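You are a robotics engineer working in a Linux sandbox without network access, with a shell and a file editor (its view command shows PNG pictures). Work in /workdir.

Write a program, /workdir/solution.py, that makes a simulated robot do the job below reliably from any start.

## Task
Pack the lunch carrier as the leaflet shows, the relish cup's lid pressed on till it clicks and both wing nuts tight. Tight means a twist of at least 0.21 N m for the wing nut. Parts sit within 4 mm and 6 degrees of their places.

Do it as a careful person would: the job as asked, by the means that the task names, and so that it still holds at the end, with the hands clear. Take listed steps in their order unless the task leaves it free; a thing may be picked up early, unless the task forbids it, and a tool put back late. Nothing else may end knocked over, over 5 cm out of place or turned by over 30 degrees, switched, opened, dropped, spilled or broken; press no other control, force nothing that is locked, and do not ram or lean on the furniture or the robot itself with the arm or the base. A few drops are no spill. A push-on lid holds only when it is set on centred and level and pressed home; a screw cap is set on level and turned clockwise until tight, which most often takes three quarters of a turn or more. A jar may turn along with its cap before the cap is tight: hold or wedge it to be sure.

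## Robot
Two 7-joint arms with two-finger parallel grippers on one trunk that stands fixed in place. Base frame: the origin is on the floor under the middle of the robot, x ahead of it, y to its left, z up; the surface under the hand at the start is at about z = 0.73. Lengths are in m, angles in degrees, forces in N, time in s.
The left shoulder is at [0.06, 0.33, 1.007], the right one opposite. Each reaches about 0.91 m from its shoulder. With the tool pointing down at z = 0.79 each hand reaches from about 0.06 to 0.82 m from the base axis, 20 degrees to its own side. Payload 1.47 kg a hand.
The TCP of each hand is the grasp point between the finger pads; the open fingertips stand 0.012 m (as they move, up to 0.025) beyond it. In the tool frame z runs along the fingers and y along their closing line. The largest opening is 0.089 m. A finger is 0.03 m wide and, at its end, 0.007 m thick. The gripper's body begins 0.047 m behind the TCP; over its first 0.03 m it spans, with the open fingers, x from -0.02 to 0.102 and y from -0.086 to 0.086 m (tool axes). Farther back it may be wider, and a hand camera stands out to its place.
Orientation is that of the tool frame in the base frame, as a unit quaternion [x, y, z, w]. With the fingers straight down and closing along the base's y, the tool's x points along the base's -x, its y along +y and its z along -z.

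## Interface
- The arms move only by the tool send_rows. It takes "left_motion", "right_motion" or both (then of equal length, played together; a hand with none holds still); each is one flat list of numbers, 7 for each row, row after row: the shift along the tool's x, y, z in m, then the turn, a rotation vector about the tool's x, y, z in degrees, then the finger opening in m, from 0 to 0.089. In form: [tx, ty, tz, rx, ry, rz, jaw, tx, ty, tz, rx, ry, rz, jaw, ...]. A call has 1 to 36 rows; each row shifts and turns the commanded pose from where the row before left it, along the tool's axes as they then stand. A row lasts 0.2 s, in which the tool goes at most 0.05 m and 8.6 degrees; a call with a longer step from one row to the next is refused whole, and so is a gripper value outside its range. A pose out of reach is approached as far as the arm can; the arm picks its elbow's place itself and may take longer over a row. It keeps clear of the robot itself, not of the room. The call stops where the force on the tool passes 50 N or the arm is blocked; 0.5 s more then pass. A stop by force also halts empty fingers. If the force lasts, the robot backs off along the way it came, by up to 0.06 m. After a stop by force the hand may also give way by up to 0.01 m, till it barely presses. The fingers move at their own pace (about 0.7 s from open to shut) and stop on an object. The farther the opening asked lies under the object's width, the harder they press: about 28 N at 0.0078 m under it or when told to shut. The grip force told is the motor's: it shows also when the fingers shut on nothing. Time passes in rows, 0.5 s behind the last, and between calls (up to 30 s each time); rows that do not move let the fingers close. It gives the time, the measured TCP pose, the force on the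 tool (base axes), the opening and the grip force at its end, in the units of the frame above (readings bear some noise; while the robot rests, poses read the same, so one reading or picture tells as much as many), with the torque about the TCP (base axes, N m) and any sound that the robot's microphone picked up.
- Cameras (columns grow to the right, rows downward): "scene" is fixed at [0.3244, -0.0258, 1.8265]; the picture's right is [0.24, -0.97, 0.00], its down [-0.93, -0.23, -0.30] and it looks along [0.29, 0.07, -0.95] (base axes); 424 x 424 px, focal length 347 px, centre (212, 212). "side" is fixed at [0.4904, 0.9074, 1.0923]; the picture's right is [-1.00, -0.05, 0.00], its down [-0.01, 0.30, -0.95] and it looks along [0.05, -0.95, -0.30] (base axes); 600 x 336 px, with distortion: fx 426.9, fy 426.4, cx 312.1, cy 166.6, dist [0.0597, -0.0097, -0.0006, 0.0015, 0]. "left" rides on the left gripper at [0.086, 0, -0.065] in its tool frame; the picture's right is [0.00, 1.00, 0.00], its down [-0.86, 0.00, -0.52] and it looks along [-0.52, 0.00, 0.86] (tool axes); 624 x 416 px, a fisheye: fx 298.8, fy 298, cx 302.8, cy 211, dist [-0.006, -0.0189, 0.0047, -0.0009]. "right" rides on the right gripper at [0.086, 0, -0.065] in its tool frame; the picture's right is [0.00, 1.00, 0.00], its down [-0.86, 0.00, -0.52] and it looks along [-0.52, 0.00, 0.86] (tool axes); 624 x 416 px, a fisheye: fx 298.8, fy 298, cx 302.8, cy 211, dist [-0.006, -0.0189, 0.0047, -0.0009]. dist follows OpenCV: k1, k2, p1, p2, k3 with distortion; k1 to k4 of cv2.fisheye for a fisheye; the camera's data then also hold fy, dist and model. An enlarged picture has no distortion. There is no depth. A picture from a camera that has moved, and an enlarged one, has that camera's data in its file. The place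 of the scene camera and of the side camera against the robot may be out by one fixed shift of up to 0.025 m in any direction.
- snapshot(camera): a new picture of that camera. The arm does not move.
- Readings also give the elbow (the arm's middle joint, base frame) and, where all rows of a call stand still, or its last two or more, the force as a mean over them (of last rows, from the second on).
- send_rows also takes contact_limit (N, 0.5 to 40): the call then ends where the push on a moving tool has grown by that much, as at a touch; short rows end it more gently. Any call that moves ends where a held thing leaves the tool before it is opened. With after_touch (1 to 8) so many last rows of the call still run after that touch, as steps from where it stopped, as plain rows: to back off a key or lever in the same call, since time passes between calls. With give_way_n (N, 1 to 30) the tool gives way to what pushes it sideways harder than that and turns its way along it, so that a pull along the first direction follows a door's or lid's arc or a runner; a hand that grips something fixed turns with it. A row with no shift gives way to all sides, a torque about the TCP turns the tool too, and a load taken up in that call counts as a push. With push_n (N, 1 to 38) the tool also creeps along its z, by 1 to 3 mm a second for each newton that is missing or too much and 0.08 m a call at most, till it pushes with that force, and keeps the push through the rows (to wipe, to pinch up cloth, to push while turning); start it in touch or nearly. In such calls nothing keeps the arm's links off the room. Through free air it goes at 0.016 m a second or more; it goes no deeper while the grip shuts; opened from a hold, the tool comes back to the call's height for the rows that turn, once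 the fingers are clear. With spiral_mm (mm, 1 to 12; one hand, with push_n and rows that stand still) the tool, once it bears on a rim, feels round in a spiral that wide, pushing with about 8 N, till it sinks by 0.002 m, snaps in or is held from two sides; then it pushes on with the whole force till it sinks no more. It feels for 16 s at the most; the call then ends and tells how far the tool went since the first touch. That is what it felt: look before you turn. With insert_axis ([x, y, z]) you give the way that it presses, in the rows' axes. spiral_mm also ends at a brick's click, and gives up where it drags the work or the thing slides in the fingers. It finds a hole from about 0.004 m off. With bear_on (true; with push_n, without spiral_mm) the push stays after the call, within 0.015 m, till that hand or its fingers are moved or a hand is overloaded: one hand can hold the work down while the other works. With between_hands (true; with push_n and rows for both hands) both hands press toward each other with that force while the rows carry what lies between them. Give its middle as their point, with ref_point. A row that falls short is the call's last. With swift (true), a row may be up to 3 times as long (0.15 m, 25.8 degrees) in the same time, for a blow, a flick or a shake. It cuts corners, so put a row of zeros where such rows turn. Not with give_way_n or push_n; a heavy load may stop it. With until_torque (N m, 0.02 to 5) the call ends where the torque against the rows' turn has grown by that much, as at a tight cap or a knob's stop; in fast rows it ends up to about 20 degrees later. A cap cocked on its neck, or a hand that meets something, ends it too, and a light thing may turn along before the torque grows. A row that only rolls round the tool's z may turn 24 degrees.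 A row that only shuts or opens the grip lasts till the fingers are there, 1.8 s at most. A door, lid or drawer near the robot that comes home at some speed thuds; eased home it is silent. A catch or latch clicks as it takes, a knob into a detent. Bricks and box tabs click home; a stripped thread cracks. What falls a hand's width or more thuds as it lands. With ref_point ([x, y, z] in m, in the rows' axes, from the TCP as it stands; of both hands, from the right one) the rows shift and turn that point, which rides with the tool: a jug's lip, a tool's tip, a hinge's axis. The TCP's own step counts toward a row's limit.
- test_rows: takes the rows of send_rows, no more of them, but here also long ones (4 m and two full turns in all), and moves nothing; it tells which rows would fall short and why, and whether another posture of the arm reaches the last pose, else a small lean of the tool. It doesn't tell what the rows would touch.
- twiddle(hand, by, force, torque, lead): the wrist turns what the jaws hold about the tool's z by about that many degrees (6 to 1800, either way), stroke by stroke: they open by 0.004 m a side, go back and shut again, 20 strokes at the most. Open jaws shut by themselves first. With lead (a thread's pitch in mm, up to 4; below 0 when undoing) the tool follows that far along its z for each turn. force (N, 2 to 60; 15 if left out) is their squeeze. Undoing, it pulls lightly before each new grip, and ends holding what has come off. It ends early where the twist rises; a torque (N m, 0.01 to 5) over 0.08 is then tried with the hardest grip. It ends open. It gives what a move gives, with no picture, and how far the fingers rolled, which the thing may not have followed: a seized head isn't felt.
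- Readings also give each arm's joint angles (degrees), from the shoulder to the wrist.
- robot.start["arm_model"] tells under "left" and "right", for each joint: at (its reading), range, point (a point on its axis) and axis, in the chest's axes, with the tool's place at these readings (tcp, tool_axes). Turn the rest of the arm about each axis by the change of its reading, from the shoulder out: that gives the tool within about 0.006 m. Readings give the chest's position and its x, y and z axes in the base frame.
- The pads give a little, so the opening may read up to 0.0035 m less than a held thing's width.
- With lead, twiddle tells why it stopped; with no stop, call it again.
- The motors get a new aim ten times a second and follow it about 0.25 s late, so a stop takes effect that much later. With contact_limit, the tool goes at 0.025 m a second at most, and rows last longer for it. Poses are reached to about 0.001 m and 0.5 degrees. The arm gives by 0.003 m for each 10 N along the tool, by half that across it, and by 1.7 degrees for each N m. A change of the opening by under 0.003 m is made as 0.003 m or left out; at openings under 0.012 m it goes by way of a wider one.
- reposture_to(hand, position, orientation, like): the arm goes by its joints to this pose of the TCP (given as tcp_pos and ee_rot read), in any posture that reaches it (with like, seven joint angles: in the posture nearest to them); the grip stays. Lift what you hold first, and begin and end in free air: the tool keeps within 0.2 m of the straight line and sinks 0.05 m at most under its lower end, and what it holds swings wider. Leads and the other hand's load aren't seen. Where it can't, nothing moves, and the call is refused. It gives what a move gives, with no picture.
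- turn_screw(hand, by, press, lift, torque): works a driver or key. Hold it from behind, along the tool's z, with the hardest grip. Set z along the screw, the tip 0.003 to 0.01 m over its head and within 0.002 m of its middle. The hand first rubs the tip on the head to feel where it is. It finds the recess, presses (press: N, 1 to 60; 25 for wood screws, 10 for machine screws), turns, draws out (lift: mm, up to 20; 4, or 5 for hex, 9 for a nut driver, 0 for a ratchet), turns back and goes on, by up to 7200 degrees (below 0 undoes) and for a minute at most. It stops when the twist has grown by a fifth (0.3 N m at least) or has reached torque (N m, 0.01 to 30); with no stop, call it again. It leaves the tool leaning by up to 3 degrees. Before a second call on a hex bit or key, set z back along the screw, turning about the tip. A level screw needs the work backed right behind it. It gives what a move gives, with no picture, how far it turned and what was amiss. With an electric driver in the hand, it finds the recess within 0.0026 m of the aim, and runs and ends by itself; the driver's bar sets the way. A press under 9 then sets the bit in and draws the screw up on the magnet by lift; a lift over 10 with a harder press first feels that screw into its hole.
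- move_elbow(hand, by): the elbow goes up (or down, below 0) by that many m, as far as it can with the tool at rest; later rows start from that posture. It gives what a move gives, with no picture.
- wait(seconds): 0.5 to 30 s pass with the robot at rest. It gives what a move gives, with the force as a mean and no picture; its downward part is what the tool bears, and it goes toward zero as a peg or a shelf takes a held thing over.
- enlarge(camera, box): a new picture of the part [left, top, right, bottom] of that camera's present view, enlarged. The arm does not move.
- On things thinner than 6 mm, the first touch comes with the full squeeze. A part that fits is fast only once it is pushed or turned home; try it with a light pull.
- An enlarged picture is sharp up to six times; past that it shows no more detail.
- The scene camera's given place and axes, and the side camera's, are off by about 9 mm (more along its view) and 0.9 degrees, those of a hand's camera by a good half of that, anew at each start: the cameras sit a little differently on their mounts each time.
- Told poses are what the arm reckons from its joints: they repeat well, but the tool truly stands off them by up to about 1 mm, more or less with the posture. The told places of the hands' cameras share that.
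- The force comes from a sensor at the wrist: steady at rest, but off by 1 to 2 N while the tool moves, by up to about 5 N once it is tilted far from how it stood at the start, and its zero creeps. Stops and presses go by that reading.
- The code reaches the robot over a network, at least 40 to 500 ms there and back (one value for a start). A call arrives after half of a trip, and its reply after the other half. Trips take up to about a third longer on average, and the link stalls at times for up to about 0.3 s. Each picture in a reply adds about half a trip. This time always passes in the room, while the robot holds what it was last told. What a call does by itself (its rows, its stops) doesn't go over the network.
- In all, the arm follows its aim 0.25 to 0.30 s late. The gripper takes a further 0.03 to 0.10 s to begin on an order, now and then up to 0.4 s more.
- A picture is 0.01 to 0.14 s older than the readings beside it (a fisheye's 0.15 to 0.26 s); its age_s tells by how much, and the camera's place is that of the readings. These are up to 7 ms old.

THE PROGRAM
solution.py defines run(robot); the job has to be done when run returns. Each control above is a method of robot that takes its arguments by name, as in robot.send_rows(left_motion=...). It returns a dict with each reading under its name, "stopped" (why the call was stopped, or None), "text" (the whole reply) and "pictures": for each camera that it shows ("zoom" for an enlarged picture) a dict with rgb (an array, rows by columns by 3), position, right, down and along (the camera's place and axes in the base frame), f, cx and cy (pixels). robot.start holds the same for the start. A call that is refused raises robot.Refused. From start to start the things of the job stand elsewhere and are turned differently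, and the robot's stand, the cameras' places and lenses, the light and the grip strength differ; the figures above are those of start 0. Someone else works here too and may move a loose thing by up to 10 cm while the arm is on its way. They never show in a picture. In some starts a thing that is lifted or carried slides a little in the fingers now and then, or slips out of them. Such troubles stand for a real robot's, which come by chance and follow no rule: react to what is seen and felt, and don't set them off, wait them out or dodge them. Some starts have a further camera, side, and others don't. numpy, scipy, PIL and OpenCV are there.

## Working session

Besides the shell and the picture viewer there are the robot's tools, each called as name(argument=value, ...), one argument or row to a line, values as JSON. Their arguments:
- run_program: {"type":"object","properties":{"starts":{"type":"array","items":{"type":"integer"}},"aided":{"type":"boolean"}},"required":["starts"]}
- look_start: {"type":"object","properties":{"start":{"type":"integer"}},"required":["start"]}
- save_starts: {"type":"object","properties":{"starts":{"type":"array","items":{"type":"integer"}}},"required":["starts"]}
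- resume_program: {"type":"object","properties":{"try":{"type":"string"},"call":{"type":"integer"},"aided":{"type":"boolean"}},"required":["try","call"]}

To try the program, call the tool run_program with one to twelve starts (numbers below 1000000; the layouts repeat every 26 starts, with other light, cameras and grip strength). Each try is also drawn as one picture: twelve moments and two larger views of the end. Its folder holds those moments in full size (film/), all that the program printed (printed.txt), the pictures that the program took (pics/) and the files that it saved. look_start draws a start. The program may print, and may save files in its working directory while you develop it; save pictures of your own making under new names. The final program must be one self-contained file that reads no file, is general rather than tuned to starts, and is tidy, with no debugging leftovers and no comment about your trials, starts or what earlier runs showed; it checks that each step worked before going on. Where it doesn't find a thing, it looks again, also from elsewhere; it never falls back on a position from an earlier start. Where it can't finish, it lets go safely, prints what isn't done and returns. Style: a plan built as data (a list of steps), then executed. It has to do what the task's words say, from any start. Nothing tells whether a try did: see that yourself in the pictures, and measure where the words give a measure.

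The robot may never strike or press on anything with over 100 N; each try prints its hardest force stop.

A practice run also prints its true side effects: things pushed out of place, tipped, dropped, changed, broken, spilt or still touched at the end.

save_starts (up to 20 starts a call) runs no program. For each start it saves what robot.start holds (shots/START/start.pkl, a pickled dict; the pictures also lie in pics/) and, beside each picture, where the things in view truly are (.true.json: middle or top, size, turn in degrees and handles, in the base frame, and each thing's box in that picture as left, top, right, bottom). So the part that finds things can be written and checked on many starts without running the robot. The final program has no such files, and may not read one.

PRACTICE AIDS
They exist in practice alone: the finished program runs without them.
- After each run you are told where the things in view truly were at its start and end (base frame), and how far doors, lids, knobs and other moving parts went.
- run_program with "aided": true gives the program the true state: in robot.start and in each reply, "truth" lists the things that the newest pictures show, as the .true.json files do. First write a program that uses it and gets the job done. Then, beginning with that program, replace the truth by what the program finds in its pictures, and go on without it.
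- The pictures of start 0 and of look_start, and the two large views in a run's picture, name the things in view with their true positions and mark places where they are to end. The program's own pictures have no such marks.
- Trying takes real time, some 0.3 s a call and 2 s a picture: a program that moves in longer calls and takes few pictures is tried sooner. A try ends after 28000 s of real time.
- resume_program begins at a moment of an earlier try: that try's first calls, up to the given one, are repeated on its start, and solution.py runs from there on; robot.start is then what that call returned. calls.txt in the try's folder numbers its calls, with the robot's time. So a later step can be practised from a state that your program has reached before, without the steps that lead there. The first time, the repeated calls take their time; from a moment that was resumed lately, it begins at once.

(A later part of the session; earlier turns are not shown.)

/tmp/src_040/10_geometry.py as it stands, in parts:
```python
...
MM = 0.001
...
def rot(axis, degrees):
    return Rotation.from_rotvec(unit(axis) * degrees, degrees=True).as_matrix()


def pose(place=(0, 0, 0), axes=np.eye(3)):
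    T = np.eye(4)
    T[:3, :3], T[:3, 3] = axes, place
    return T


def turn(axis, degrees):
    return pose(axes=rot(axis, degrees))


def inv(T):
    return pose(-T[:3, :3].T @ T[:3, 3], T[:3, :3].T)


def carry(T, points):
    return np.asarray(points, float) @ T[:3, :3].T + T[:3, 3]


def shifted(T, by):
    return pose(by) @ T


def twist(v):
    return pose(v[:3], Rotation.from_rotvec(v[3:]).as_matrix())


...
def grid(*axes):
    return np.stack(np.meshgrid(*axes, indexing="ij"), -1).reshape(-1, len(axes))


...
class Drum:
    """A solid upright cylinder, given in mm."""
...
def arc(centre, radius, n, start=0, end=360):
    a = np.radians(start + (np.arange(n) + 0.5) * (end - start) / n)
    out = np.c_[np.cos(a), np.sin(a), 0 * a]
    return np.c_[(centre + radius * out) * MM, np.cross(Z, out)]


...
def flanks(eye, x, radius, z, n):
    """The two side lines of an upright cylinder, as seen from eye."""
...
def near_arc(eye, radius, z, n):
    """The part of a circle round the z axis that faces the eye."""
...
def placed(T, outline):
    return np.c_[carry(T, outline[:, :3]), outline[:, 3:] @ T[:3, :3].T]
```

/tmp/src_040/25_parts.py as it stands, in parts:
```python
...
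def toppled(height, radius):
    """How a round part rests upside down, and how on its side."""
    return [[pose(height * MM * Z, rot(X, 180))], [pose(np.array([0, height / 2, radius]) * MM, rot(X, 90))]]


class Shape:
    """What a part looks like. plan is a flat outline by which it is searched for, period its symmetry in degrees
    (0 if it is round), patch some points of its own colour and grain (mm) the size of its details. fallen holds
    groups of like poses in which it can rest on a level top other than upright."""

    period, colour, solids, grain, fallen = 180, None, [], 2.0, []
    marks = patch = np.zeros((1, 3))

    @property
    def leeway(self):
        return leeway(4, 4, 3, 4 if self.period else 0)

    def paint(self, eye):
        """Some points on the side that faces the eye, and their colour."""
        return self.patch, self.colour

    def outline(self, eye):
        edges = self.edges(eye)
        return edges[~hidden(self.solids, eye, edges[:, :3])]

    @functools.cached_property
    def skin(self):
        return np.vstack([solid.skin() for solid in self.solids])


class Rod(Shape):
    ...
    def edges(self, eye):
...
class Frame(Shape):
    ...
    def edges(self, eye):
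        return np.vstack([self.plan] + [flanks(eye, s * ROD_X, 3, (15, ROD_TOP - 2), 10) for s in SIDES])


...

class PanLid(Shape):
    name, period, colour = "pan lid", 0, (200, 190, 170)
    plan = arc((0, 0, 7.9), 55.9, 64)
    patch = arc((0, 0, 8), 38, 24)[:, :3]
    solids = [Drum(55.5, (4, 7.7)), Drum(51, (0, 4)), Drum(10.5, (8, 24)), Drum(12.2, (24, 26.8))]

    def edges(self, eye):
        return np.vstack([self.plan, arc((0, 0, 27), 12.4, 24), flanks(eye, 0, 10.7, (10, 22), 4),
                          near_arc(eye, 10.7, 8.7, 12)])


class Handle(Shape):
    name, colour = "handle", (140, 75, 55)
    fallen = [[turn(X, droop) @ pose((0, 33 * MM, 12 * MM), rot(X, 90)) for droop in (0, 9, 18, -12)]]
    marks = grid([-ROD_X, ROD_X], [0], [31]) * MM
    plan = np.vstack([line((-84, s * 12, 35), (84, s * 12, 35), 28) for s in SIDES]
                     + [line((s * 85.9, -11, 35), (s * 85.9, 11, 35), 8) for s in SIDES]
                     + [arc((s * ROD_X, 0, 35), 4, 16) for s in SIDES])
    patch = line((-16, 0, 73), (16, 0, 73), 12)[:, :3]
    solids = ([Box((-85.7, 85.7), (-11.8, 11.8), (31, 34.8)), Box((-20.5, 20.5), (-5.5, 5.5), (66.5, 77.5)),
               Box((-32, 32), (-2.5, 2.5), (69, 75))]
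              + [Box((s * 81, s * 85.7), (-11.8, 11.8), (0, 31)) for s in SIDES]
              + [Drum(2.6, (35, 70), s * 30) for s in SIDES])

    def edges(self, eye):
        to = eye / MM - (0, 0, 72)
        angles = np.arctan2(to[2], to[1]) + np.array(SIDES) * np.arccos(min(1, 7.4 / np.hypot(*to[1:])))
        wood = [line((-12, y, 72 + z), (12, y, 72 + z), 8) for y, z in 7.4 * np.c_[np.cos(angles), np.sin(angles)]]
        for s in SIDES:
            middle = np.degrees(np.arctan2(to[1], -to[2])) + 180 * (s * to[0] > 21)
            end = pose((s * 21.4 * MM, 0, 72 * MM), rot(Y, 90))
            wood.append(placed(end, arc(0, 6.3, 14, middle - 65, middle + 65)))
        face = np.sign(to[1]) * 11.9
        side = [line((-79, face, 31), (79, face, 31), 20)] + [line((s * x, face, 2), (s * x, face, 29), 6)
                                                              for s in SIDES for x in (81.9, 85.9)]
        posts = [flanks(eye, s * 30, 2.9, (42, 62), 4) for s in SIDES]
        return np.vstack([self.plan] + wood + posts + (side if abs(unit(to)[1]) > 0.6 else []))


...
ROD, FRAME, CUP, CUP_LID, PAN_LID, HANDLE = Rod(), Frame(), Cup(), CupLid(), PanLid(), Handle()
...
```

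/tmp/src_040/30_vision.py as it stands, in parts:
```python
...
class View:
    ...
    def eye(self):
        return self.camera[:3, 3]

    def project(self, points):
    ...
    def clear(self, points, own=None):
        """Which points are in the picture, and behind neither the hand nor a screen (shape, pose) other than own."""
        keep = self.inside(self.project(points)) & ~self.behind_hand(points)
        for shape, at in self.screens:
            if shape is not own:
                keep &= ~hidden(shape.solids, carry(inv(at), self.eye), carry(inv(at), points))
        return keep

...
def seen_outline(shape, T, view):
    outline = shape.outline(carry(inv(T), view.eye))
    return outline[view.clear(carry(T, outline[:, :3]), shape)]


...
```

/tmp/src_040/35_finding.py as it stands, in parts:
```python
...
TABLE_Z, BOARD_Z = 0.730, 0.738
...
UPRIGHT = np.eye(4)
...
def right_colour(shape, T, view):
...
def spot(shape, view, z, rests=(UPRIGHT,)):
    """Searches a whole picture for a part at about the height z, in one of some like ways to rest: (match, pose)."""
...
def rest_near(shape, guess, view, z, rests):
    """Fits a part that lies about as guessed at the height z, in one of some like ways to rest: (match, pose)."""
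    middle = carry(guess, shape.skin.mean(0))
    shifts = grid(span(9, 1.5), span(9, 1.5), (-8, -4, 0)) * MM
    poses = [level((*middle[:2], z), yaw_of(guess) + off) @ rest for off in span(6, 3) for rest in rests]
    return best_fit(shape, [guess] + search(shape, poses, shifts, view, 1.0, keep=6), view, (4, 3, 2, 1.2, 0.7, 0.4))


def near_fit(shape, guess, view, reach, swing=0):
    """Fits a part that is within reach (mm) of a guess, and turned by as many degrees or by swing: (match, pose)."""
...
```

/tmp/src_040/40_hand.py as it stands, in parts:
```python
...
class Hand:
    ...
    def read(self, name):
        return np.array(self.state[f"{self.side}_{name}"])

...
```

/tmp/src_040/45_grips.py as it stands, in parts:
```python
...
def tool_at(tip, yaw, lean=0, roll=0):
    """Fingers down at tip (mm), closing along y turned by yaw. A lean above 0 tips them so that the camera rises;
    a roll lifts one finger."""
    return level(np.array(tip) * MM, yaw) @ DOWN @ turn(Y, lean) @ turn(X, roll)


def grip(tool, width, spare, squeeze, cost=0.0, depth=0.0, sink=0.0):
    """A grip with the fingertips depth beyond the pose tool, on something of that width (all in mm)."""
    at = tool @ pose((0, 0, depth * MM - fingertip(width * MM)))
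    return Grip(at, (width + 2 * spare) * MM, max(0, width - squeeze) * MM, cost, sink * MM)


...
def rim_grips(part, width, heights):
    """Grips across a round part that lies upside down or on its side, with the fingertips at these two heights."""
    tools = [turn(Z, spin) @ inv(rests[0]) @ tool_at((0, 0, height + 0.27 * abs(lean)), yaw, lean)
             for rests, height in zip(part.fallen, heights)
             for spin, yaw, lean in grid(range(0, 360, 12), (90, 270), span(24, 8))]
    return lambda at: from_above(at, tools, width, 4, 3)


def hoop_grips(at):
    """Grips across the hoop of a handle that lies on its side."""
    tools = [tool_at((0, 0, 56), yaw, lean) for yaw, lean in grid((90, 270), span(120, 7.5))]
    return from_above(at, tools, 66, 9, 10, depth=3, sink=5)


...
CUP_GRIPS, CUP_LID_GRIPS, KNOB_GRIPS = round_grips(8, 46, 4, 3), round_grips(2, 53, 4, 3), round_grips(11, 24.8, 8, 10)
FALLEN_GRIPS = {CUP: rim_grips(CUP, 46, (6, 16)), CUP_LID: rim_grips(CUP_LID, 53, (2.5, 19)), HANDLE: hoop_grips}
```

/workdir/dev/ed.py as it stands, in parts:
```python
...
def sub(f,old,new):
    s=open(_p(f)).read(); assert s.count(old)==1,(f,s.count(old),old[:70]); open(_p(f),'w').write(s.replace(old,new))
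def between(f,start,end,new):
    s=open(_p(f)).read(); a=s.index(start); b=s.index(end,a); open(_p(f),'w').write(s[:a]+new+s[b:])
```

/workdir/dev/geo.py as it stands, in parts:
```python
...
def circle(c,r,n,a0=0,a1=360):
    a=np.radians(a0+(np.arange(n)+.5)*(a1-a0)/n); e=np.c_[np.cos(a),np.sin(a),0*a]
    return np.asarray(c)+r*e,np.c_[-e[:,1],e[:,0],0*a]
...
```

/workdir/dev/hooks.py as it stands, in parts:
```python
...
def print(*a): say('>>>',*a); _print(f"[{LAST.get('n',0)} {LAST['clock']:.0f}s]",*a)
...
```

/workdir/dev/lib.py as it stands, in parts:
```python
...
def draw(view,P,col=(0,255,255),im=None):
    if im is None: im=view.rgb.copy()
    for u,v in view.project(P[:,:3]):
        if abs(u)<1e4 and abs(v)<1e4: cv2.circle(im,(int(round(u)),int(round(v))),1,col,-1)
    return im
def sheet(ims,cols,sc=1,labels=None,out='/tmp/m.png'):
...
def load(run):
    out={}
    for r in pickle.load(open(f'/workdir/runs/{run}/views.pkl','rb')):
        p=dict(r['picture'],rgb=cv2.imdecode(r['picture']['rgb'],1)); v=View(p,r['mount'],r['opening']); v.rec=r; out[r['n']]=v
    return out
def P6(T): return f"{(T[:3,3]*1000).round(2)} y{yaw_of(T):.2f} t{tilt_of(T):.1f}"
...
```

View /tmp/m.png

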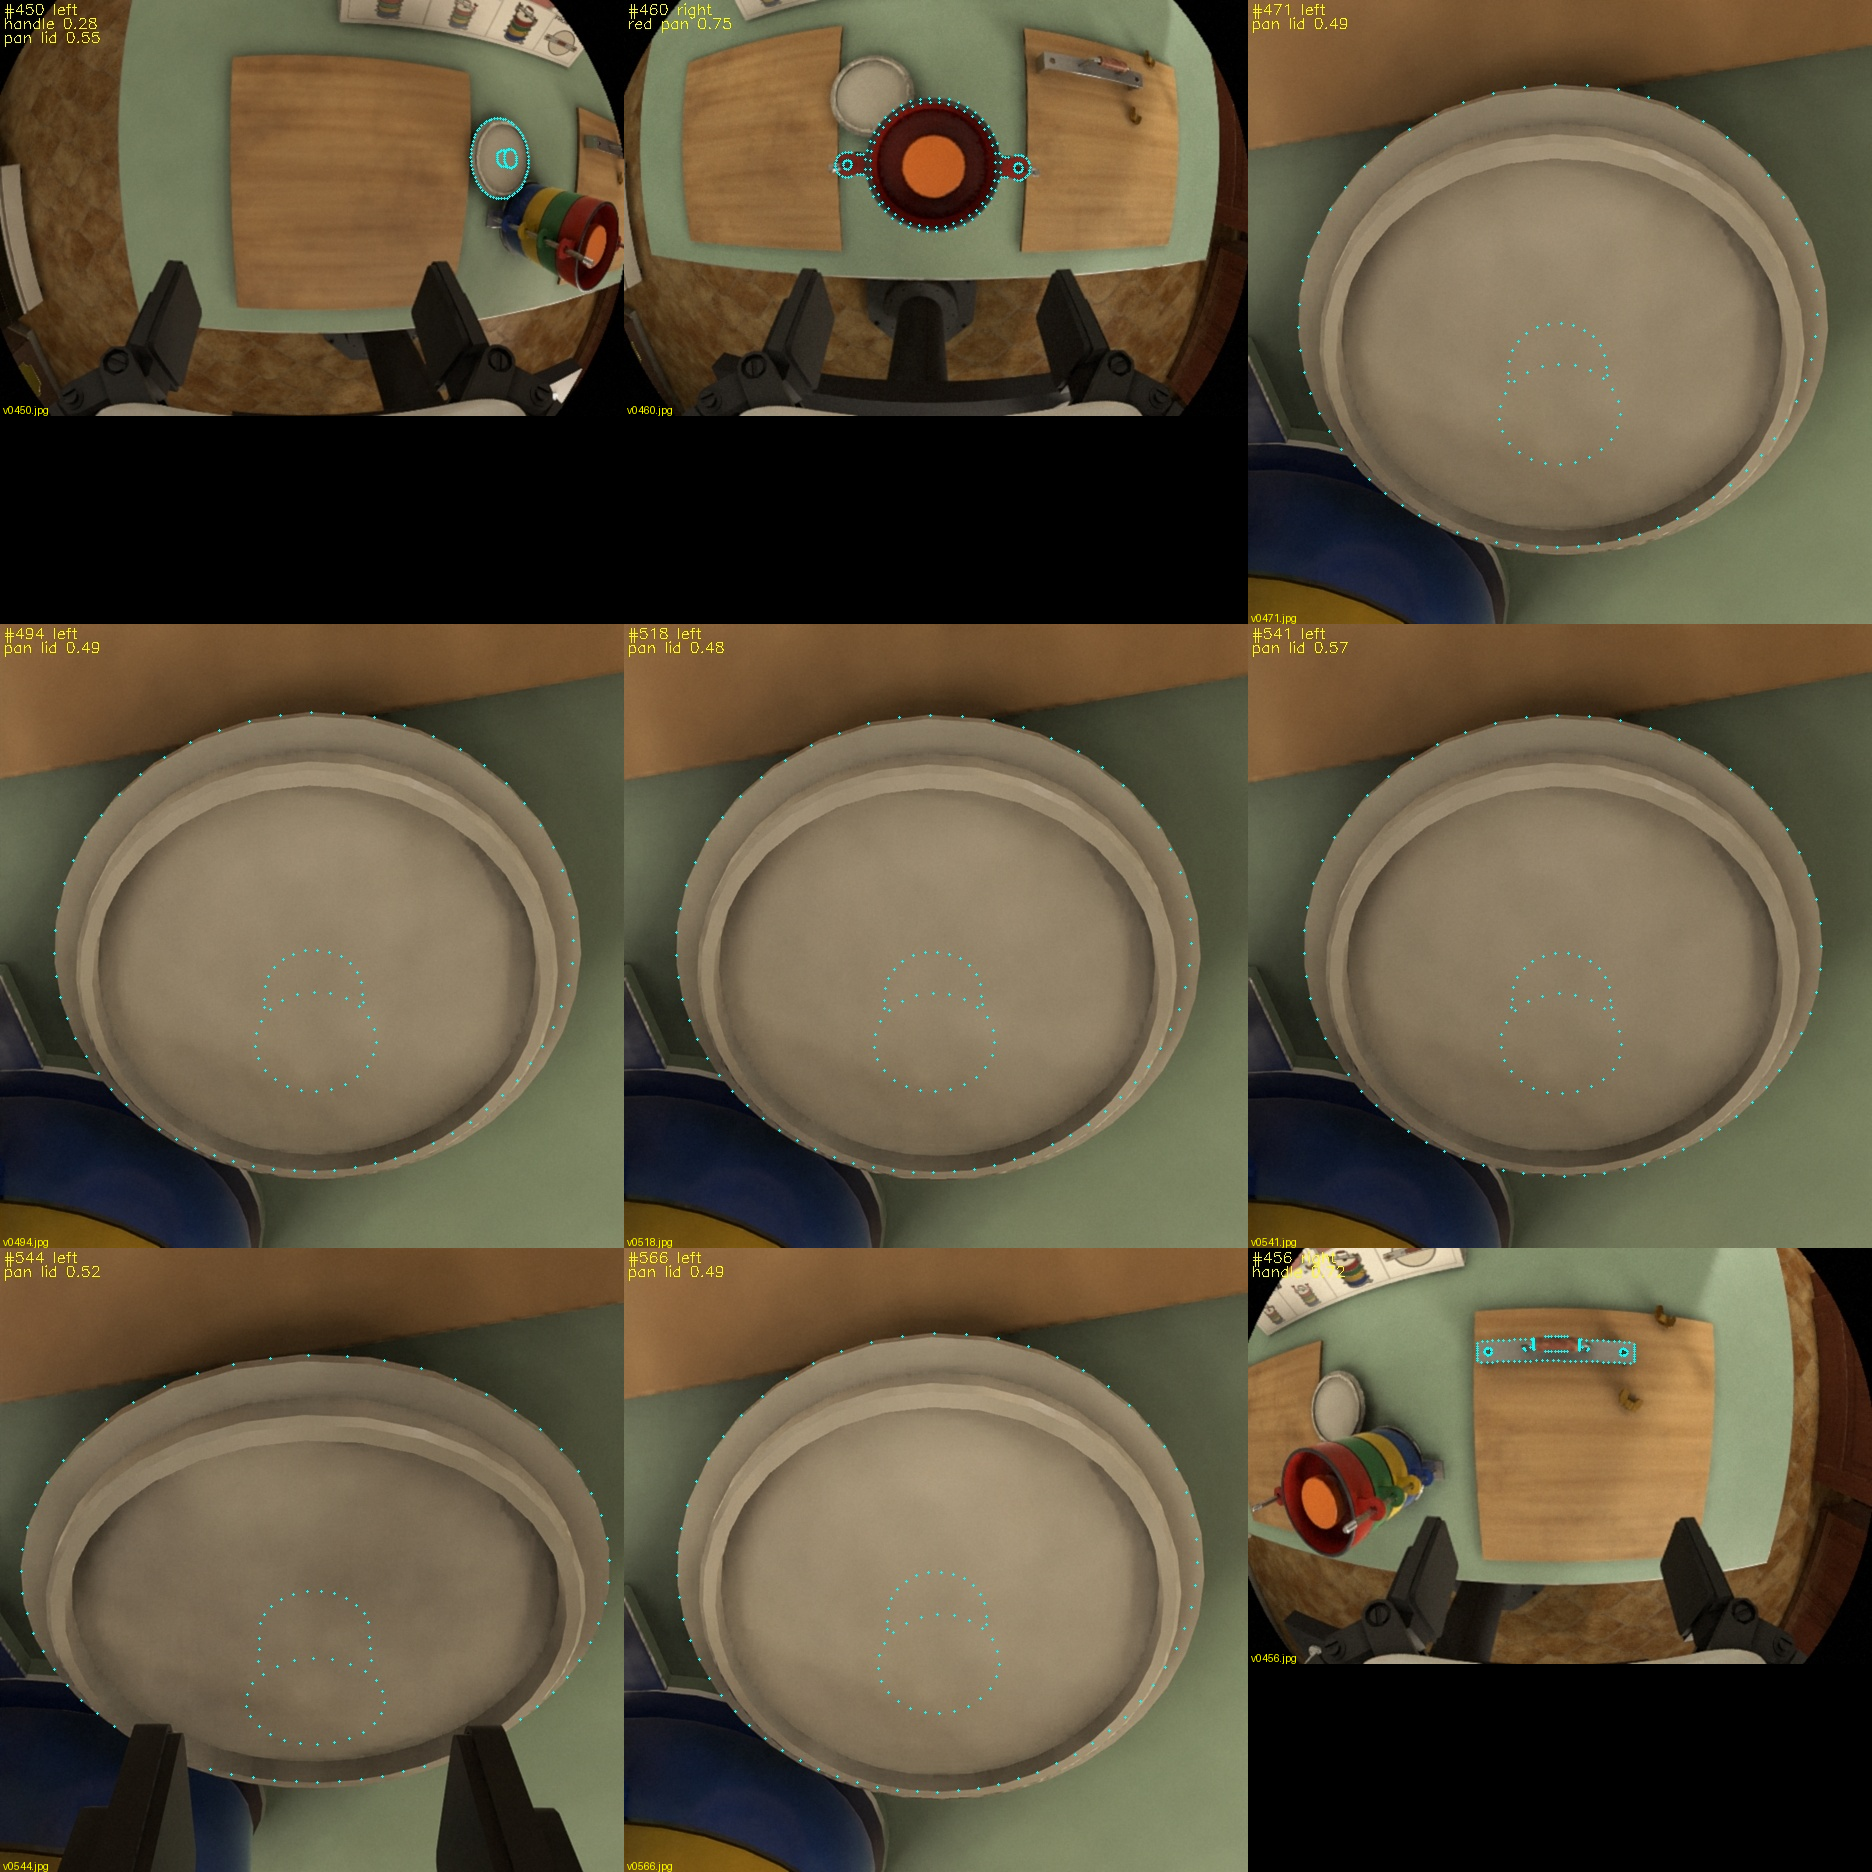

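```bash
cd /workdir; python - <<'E'
import json,glob
for f in glob.glob('/workdir/shots/7/pics/*scene*.true.json'):
    for t in (lambda d: d if isinstance(d,list) else d.get('things',d))(json.load(open(f))):
        print(t)
E
cat > dev/lid1.py <<'E'
exec(open('/workdir/dev/lib.py').read())
from scipy.optimize import least_squares
V=load('040_start146')
for n in (471,494,518,541,544,566,589,613):
    if n in V: v=V[n]; print(n,v.rec['side'],v.eye*1000,v.rgb.shape)
T0=pose((0.681,0.051,0.757),rot(X,180))
ims=[]
for n in (471,544,566):
    v=V[n]; im=v.rgb.copy()
    for r,z,c in ((55.9,7.9,(0,255,255)),(55.9,6,(255,255,0)),(51,0,(255,0,0)),(47.5,0,(0,255,0)),(47.5,6,(0,0,255))):
        draw(v,placed(T0,arc((0,0,z),r,60)),c,im)
    ims.append(im)
sheet(ims,3,1)
E
python dev/lid1.py
```

```text
{'name': 'carrier frame', 'centre': [0.555, -0.083, 0.83], 'size': [0.172, 0.12, 0.2], 'yaw': 29.0, 'tilt': 0, 'foot_top_z': [0.73, 0.93], 'box': [210, 206, 248, 275]}
{'name': 'blue lunch pan', 'centre': [0.56, -0.44, 0.759], 'size': [0.17, 0.112, 0.043], 'yaw': 0.0, 'tilt': 0, 'foot_top_z': [0.738, 0.781], 'box': [318, 274, 360, 328]}
{'name': 'yellow lunch pan', 'centre': [0.53, 0.352, 0.759], 'size': [0.17, 0.112, 0.043], 'yaw': 13.0, 'tilt': 0, 'foot_top_z': [0.738, 0.781], 'box': [87, 162, 121, 207]}
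{'name': 'green lunch pan', 'centre': [0.56, -0.29, 0.759], 'size': [0.17, 0.112, 0.043], 'yaw': 0.0, 'tilt': 0, 'foot_top_z': [0.738, 0.781], 'box': [273, 250, 313, 303]}
{'name': 'red lunch pan', 'centre': [0.507, 0.136, 0.759], 'size': [0.17, 0.112, 0.043], 'yaw': 5.0, 'tilt': 0, 'foot_top_z': [0.738, 0.781], 'box': [139, 200, 177, 251]}
{'name': 'relish cup', 'centre': [0.724, 0.154, 0.75], 'size': [0.046, 0.046, 0.024], 'yaw': -93.0, 'tilt': 0, 'foot_top_z': [0.738, 0.762], 'box': [180, 158, 195, 174]}
{'name': 'lunch pan lid', 'centre': [0.728, 0.269, 0.751], 'size': [0.112, 0.112, 0.027], 'yaw': -93.0, 'tilt': 0, 'foot_top_z': [0.738, 0.765], 'box': [140, 134, 174, 166]}
{'name': 'carrier handle', 'centre': [0.735, -0.31, 0.778], 'size': [0.172, 0.024, 0.079], 'yaw': -90.0, 'tilt': 0, 'foot_top_z': [0.738, 0.817], 'box': [293, 212, 350, 246]}
{'name': 'relish cup lid', 'centre': [0.72, 0.072, 0.744], 'size': [0.053, 0.053, 0.012], 'yaw': -93.0, 'tilt': 0, 'foot_top_z': [0.738, 0.75], 'box': [201, 171, 218, 188]}
{'name': 'wing nut', 'centre': [0.791, -0.397, 0.745], 'size': [0.032, 0.014, 0.019], 'yaw': 76.0, 'tilt': 90, 'foot_top_z': [0.738, 0.752], 'box': [347, 222, 358, 231]}
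{'name': 'wing nut', 'centre': [0.693, -0.382, 0.745], 'size': [0.032, 0.014, 0.019], 'yaw': -127.0, 'tilt': 90, 'foot_top_z': [0.738, 0.752], 'box': [331, 247, 340, 258]}
{'name': 'parts board', 'centre': [0.621, 0.194, 0.734], 'size': [0.31, 0.33, 0.008], 'yaw': -93.0, 'tilt': 0, 'foot_top_z': [0.73, 0.738], 'box': [104, 126, 228, 258]}
471 left [700.57 153.46 910.37] (624, 624, 3)
494 left [699.54 154.26 910.84] (624, 624, 3)
518 left [701.68 153.87 909.99] (624, 624, 3)
541 left [698.9  154.05 912.9 ] (624, 624, 3)
544 left [697.46 156.11 851.09] (624, 624, 3)
566 left [699.64 154.38 909.16] (624, 624, 3)
589 left [700.05 153.56 910.26] (624, 624, 3)
613 left [700.98 153.85 910.48] (624, 624, 3)
```

View /tmp/m.png

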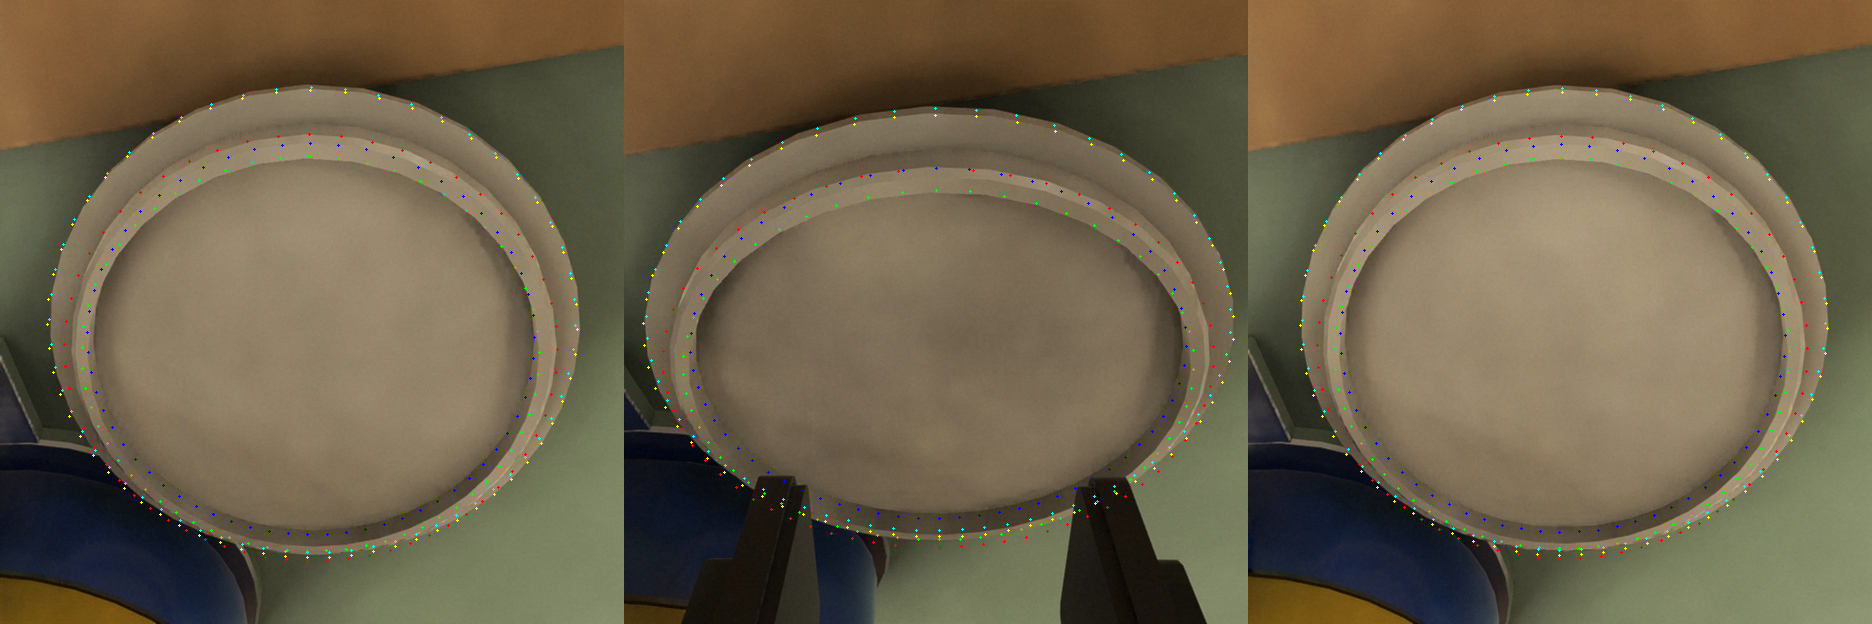

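```bash
cd /workdir; cat > dev/lid1.py <<'E'
exec(open('/workdir/dev/lib.py').read())
from scipy.optimize import least_squares
V=load('040_start146')
vs=[V[n] for n in (471,544,566,541)]
T0=pose((0.6815,0.0515,0.757),rot(X,180))
p=np.array([0,0,0,0,0,0, 46.6,6,49.2,7.6])
def rings(p,v):
    T=T0@twist(np.r_[p[:3]*MM,np.radians(p[3:5]),0])
    e=carry(inv(T),v.eye); f=np.degrees(np.arctan2(e[1],e[0]))
    return T,[arc((0,0,p[9]),55.9,40,f-70,f+70),arc((0,0,6),55.9,20,f+75,f+110),arc((0,0,6),55.9,20,f-110,f-75),arc((0,0,0),p[6],80),arc((0,0,p[7]),p[6],20,f+140,f+220),arc((0,0,0),p[8],20,f-50,f+50),arc((0,0,0),p[8],10,f+165,f+195)]
for reach in (5,4,3,2.5):
    marks=[]
    for v in vs:
        T,R=rings(p,v); o=placed(T,np.vstack(R)); q,n,f=v.edges(o,reach); marks.append((q,n,f&v.clear(o[:,:3])))
    def res(p):
        out=[]
        for v,(q,n,f) in zip(vs,marks):
            T,R=rings(p,v); out.append(((v.project(carry(T,np.vstack(R)[:,:3]))-q)*n).sum(1)*f)
        return np.r_[np.concatenate(out),p[5]]
    s=least_squares(res,p,loss='cauchy'); p=s.x; print(p,np.median(np.abs(s.fun)))
ims=[]
for v in vs[:2]:
    T,R=rings(p,v); im=cv2.resize(v.rgb,None,fx=1.6,fy=1.6,interpolation=cv2.INTER_CUBIC); im=np.clip(im*1.4,0,255).astype(np.uint8)
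    for u,w in v.project(carry(T,np.vstack(R)[::2,:3])): cv2.circle(im,(int((u+.5)*1.6),int((w+.5)*1.6)),1,(0,255,255),-1)
    ims.append(im)
sheet(ims,2,1)
E
python dev/lid1.py; grep -n "closed\|feel True load" runs/040_start14[0-5]/trace.txt | grep -A1 "jaw 24" | head -20
```

```text
[-0.13  0.31  0.65  0.36 -0.05  0.   46.75  6.01 49.34  7.7 ] 0.3979499520028305
[-0.13  0.31  0.66  0.35 -0.05 -0.   46.75  6.02 49.33  7.7 ] 0.4034819915073009
[-0.13  0.31  0.65  0.35 -0.05  0.   46.75  6.01 49.33  7.7 ] 0.39989544119315223
[-0.13  0.31  0.65  0.37 -0.05 -0.   46.76  6.01 49.34  7.71] 0.3918314339553685
runs/040_start140/trace.txt:146:[324 629s] closed l [742.5 285.3 773.9] y-80.0 t171.5 lag [0.7 0.5 0.8] F [ 0.3 -0.6  1.8] M [ 0.08  0.02 -0.03] jaw 24.3 25.2
runs/040_start140/trace.txt:147:[325 631s] feel True load [742.5 281.8 760.7] y-0.0 t0.2 F [ 0.3 -0.4 -0.5]
--
runs/040_start141/trace.txt:146:[330 512s] closed l [734.2 334.6 774. ] y79.9 t179.6 lag [ 0.3  1.2 -1.2] F [-0.1  0.  -0.3] M [-0.01 -0.1   0.  ] jaw 24.5 23.1
runs/040_start141/trace.txt:147:[331 514s] feel True load [734.6 334.7 763.6] y-0.0 t0.7 F [-0.2 -0.1 -1.1]
--
runs/040_start142/trace.txt:153:[346 570s] closed l [732.5 286.6 772.6] y-79.7 t179.8 lag [-0.5  0.8  1. ] F [ 0.1 -0.1  0.6] M [0.02 0.   0.  ] jaw 24.3 23.5
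runs/040_start142/trace.txt:154:[347 572s] feel True load [732.  286.6 762.2] y-0.0 t0.2 F [ 0.1  0.  -0.5]
--
runs/040_start143/trace.txt:149:[356 574s] closed l [727.5 388.2 772.9] y79.9 t179.4 lag [-1.2 -1.1  0.1] F [ 0.3 -0.3  2.1] M [ 0.09 -0.16  0.01] jaw 24.5 19.8
runs/040_start143/trace.txt:150:[357 576s] feel True load [727.5 388.4 761. ] y-0.0 t0.5 F [-0.2 -0.6 -0.4]
--
runs/040_start144/trace.txt:148:[335 503s] closed l [731.4 283.9 773. ] y-80.0 t179.6 lag [ 0.6  1.4 -0.4] F [-0.4 -0.3  0.6] M [ 0.07 -0.02 -0.02] jaw 24.4 23.6
runs/040_start144/trace.txt:149:[336 505s] feel True load [732.  283.2 763. ] y-0.0 t0.1 F [-0.3  0.2 -0.3]
runs/040_start144/trace.txt:167:[371 563s] closed l [730.3 283.5 772.2] y80.0 t180.0 lag [ 0.2 -0.   0.3] F [-0.4  0.1  0.3] M [ 0.02 -0.02 -0.02] jaw 24.4 24.0
runs/040_start144/trace.txt:168:[372 565s] feel True load [730.2 282.8 762.2] y0.0 t0.1 F [-0.8  0.1 -0.1]
--
runs/040_start145/trace.txt:182:[409 780s] closed l [775.  434.1 776.3] y139.7 t163.9 lag [-0.7  0.3  0.1] F [ 1.3 -0.5 -0.9] M [0.02 0.17 0.  ] jaw 24.9 24.2
runs/040_start145/trace.txt:183:[410 782s] feel True load [779.8 429.2 763. ] y0.0 t0.1 F [ 1.  -0.3 -1.7]
```

View /tmp/m.png

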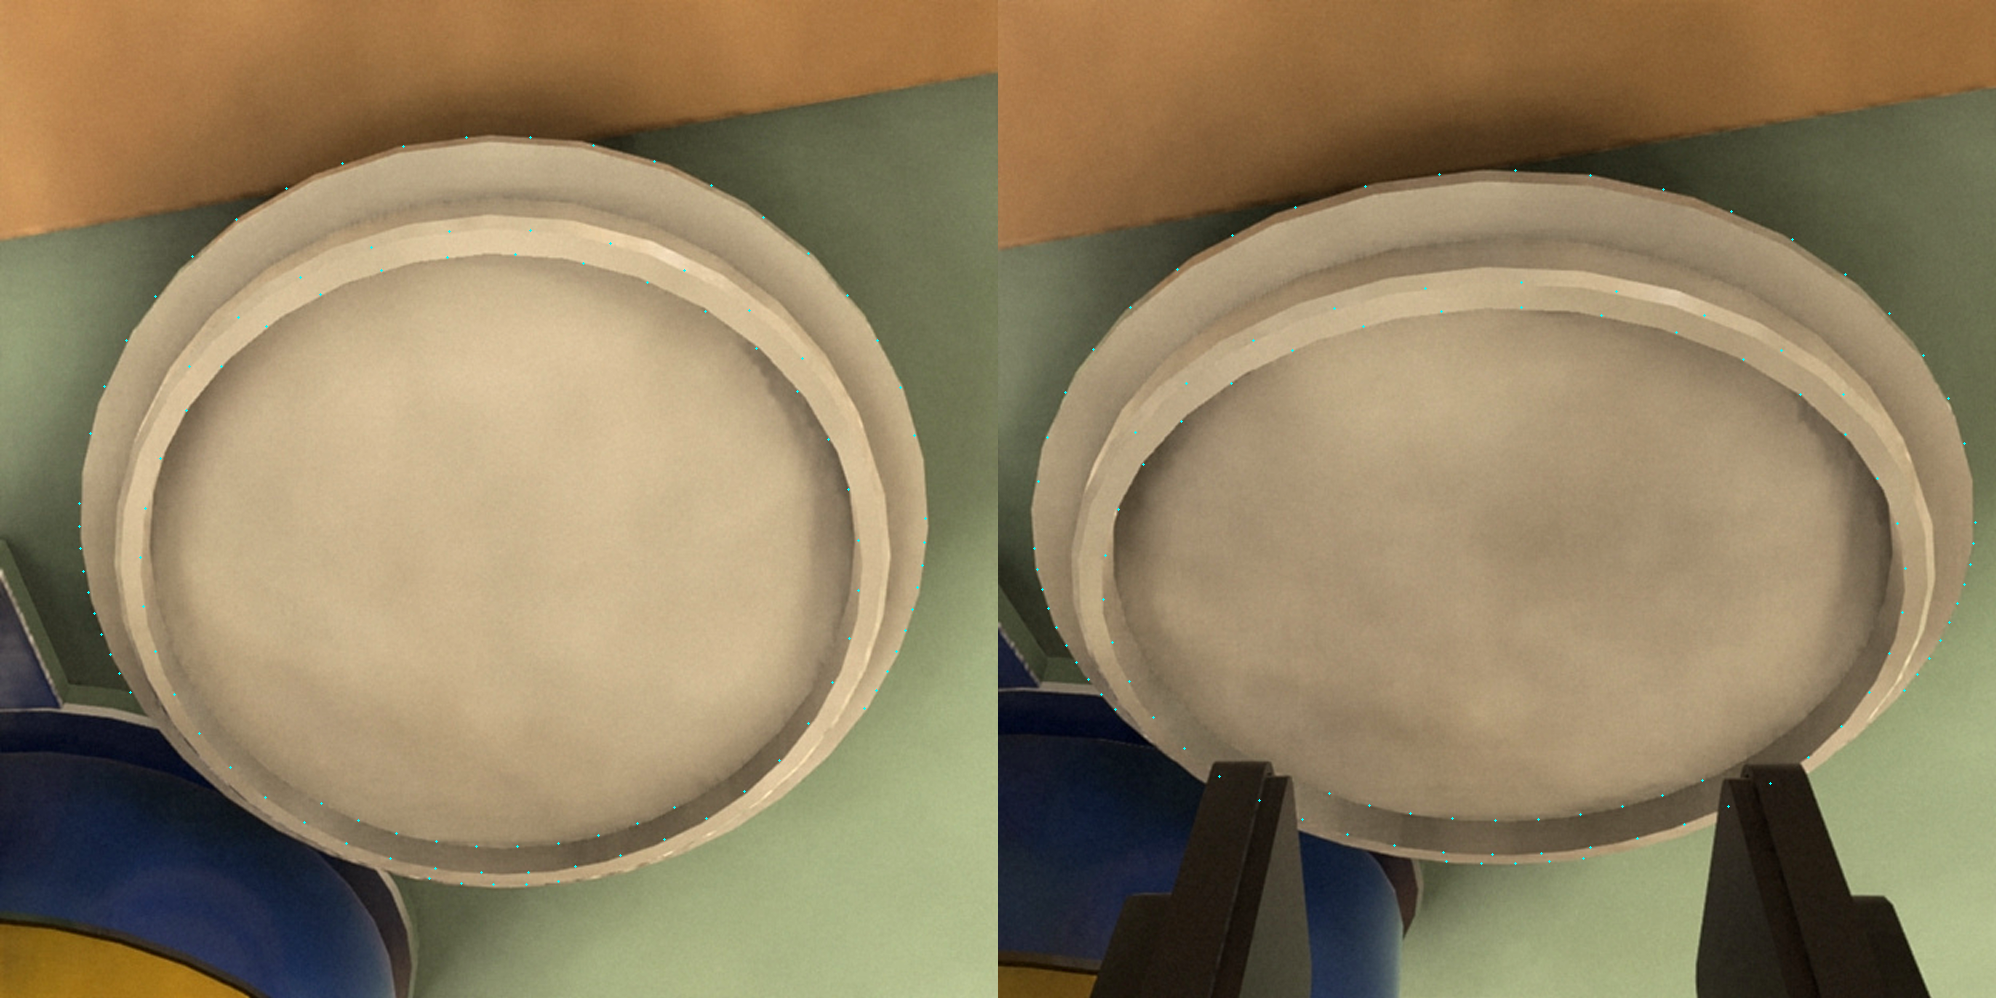

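```bash
cd /workdir; for d in runs/029* runs/030* runs/037* runs/038* runs/040* runs/035*; do grep -h "left the tool\|not in the fingers" $d/printed.txt 2>/dev/null | sed "s|^|$(basename $d) |" ; done | sed -E 's/\[[0-9]+ [0-9]+s\] //; s/: the (left|right) arm was stopped.*/ : slip/' | cut -c1-130 > /tmp/slips.txt; cut -d' ' -f2- /tmp/slips.txt | sort | uniq -c | sort -rn; grep -i "pan on\|pan lid" /tmp/slips.txt; ls -d runs/029* runs/030* runs/037* runs/038* runs/040* runs/035* | wc -l
```

```text
      6 Could not set the second wing nut on the other rod : slip
      5 Could not set the first wing nut on a rod: the first wing nut is not in the fingers as it was.
      5 Could not set the first wing nut on a rod : slip
      4 Could not set the pan lid on the red pan : slip
      3 Could not thread the handle on the rods : slip
      3 Could not thread the blue pan on the rods : slip
      3 Could not set the relish cup in the red pan : slip
      3 Could not set the lid on the relish cup : slip
      3 Could not look over the table and find the frame : slip
      2 Could not set the lid on the relish cup: the relish cup lid is not in the fingers as it was.
      1 Could not thread the yellow pan on the rods : slip
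      1 Could not thread the green pan on the rods: the green pan is not in the fingers as it was.
      1 Could not thread the green pan on the rods : slip
      1 Could not thread the blue pan on the rods: the blue pan is not in the fingers as it was.
      1 Could not take the hands away : slip
      1 Could not set the second wing nut on the other rod: the second wing nut is not in the fingers as it was.
      1 Could not set the relish cup in the red pan: the relish cup is not in the fingers as it was.
029_start102 Could not thread the green pan on the rods: the green pan is not in the fingers as it was.
030_start109 Could not set the pan lid on the red pan : slip
030_start110 Could not thread the yellow pan on the rods : slip
030_start111 Could not thread the blue pan on the rods : slip
030_start111 Could not thread the blue pan on the rods : slip
030_start111 Could not thread the blue pan on the rods: the blue pan is not in the fingers as it was.
037_start130 Could not set the pan lid on the red pan : slip
038_start137 Could not thread the blue pan on the rods : slip
040_start144 Could not set the pan lid on the red pan : slip
040_start146 Could not set the pan lid on the red pan : slip
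040_start152 Could not thread the green pan on the rods : slip
56
```

```bash
cd /workdir; cat > /tmp/e.py <<'E'
exec(open('/workdir/dev/ed.py').read())
between('25_parts.py','class PanLid(Shape):','class Handle(Shape):','''class PanLid(Shape):
    name, period, colour, fallen = "pan lid", 0, (200, 190, 170), toppled(27, 56)[:1]
    plan = arc((0, 0, 7.9), 55.9, 64)
    patch = arc((0, 0, 8), 38, 24)[:, :3]
    solids = [Drum(55.5, (6.2, 7.7)), Drum(50.4, (1.6, 6.2)), Drum(48.9, (0.1, 1.6)),
              Drum(10.5, (8, 24)), Drum(12.2, (24, 26.8))]

    def edges(self, eye):
        if eye[2] < 0:
            return np.vstack([arc((0, 0, 6.9), 55.9, 64), foot_ring(eye)])
        return np.vstack([self.plan, arc((0, 0, 27), 12.4, 24), flanks(eye, 0, 10.7, (10, 22), 4),
                          near_arc(eye, 10.7, 8.7, 12)])


''')
sub('25_parts.py','class Shape:','''def foot_ring(eye):
    """The edges of the ring by which a pan or its lid nests in the next pan, as seen from below."""
    return np.vstack([arc((0, 0, 0), 46.75, 56), near_arc(eye, 50.8, 1.5, 16)])


class Shape:''')
sub('45_grips.py','def hoop_grips(at):','''def ring_grips(at):
    """Grips on the wall of the foot ring of a part that lies upside down."""
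    return [grip(turn(X, 180) @ tool_at(rot(Z, around) @ (47.5, 0, 0.27 * abs(lean) - 5.8), around + flip, lean),
                 6.5, 4, 10, abs(lean) / 4)
            for around, flip, lean in grid(range(0, 360, 10), (-90, 90), (0, -6, 6))]


def hoop_grips(at):''')
sub('45_grips.py','FALLEN_GRIPS = {CUP: rim_grips(CUP, 46, (6, 16)), CUP_LID: rim_grips(CUP_LID, 53, (2.5, 19)), HANDLE: hoop_grips}',
'''FALLEN_GRIPS = {CUP: rim_grips(CUP, 46, (6, 16)), CUP_LID: rim_grips(CUP_LID, 53, (2.5, 19)),
                PAN_LID: ring_grips, HANDLE: hoop_grips}''')
E
cat dev/ed.py; python /tmp/e.py; sed -n '/^class PanLid/,/^class Handle/p' src/25_parts.py
cat > dev/lid2.py <<'E'
exec(open('/workdir/dev/lib.py').read())
V=load('040_start146'); ims=[];L=[]
for n in (450,456,460,476,499):
    v=V[n]
    for rests in [[UPRIGHT]]+PAN_LID.fallen:
        t=time.time(); q,T=spot(PAN_LID,v,BOARD_Z,rests); print(n,'spot',rests[0] is UPRIGHT,round(q,2),T is not None and P6(T),round(time.time()-t,1))
G=pose((0.683,0.049,0.765),rot(X,180))
for n in (471,544,566):
    v=V[n]
    for rests,g in (([UPRIGHT],pose((0.683,0.049,0.738))),(PAN_LID.fallen[0],G)):
        q,T=rest_near(PAN_LID,g,v,BOARD_Z,rests); print(n,'near',round(q,2),P6(T),len(seen_outline(PAN_LID,T,v)),right_colour(PAN_LID,T,v))
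    q,T=near_fit(PAN_LID,shifted(G,-0.006*Z),v,12); print('  near_fit',round(q,2),P6(T))
    ims.append(draw(v,placed(T,seen_outline(PAN_LID,T,v))))
for n in (432,436):
    v=V[n]
    for rests,g in (([UPRIGHT],pose((0.733,0.335,0.738))),(PAN_LID.fallen[0],pose((0.733,0.335,0.765),rot(X,180)))):
        q,T=rest_near(PAN_LID,g,v,BOARD_Z,rests); print(n,'near (truly upright)',round(q,2),P6(T),len(seen_outline(PAN_LID,T,v)))
sheet(ims,3,1)
E
python dev/lid2.py
```

```text
import os
def _p(f): return os.path.join('/workdir/src',f)
def sub(f,old,new):
    s=open(_p(f)).read(); assert s.count(old)==1,(f,s.count(old),old[:70]); open(_p(f),'w').write(s.replace(old,new))
def between(f,start,end,new):
    s=open(_p(f)).read(); a=s.index(start); b=s.index(end,a); open(_p(f),'w').write(s[:a]+new+s[b:])
class PanLid(Shape):
    name, period, colour, fallen = "pan lid", 0, (200, 190, 170), toppled(27, 56)[:1]
    plan = arc((0, 0, 7.9), 55.9, 64)
    patch = arc((0, 0, 8), 38, 24)[:, :3]
    solids = [Drum(55.5, (6.2, 7.7)), Drum(50.4, (1.6, 6.2)), Drum(48.9, (0.1, 1.6)),
              Drum(10.5, (8, 24)), Drum(12.2, (24, 26.8))]

    def edges(self, eye):
        if eye[2] < 0:
            return np.vstack([arc((0, 0, 6.9), 55.9, 64), foot_ring(eye)])
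        return np.vstack([self.plan, arc((0, 0, 27), 12.4, 24), flanks(eye, 0, 10.7, (10, 22), 4),
                          near_arc(eye, 10.7, 8.7, 12)])


class Handle(Shape):
450 spot True 0.55 [681.37  49.97 738.63] y0.02 t2.5 0.3
450 spot False 0.84 [679.76  59.72 765.99] y-0.03 t177.0 0.2
456 spot True 0.44 [684.29  54.94 736.38] y-0.00 t1.5 0.2
456 spot False 0.75 [685.71  45.62 762.75] y-0.02 t176.4 0.2
460 spot True 0.46 [682.96  51.67 742.19] y0.00 t1.4 0.2
460 spot False 0.69 [683.09  51.47 759.75] y-0.03 t177.3 0.1
476 spot True 0.56 [681.14  50.95 739.45] y0.02 t2.4 0.3
476 spot False 0.84 [679.9   58.46 764.08] y-0.03 t177.1 0.2
499 spot True 0.56 [681.12  50.91 739.31] y0.02 t2.5 0.3
499 spot False 0.85 [680.14  58.01 761.9 ] y0.02 t177.6 0.2
471 near 0.57 [681.59  51.39 742.26] y-0.00 t0.2 104 True
471 near 0.84 [681.59  51.29 756.71] y-0.00 t179.8 129 True
  near_fit 0.84 [681.59  51.3  756.73] y0.00 t179.8
544 near 0.52 [681.19  51.36 742.1 ] y-0.00 t0.5 98 True
544 near 0.75 [681.22  51.26 756.48] y6.00 t179.6 103 True
  near_fit 0.75 [681.22  51.29 756.52] y0.00 t179.5
566 near 0.57 [681.31  51.49 742.13] y-0.00 t0.3 104 True
566 near 0.84 [681.3   51.43 756.57] y6.00 t179.7 128 True
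  near_fit 0.84 [681.31  51.44 756.59] y-0.00 t179.7
432 near (truly upright) 0.97 [732.71 335.74 737.22] y0.00 t0.3 100
432 near (truly upright) 0.46 [732.74 335.67 751.95] y-3.00 t179.8 136
436 near (truly upright) 0.96 [732.7  335.36 737.38] y0.00 t0.3 95
436 near (truly upright) 0.34 [737.84 344.06 758.95] y-0.06 t176.4 105
```

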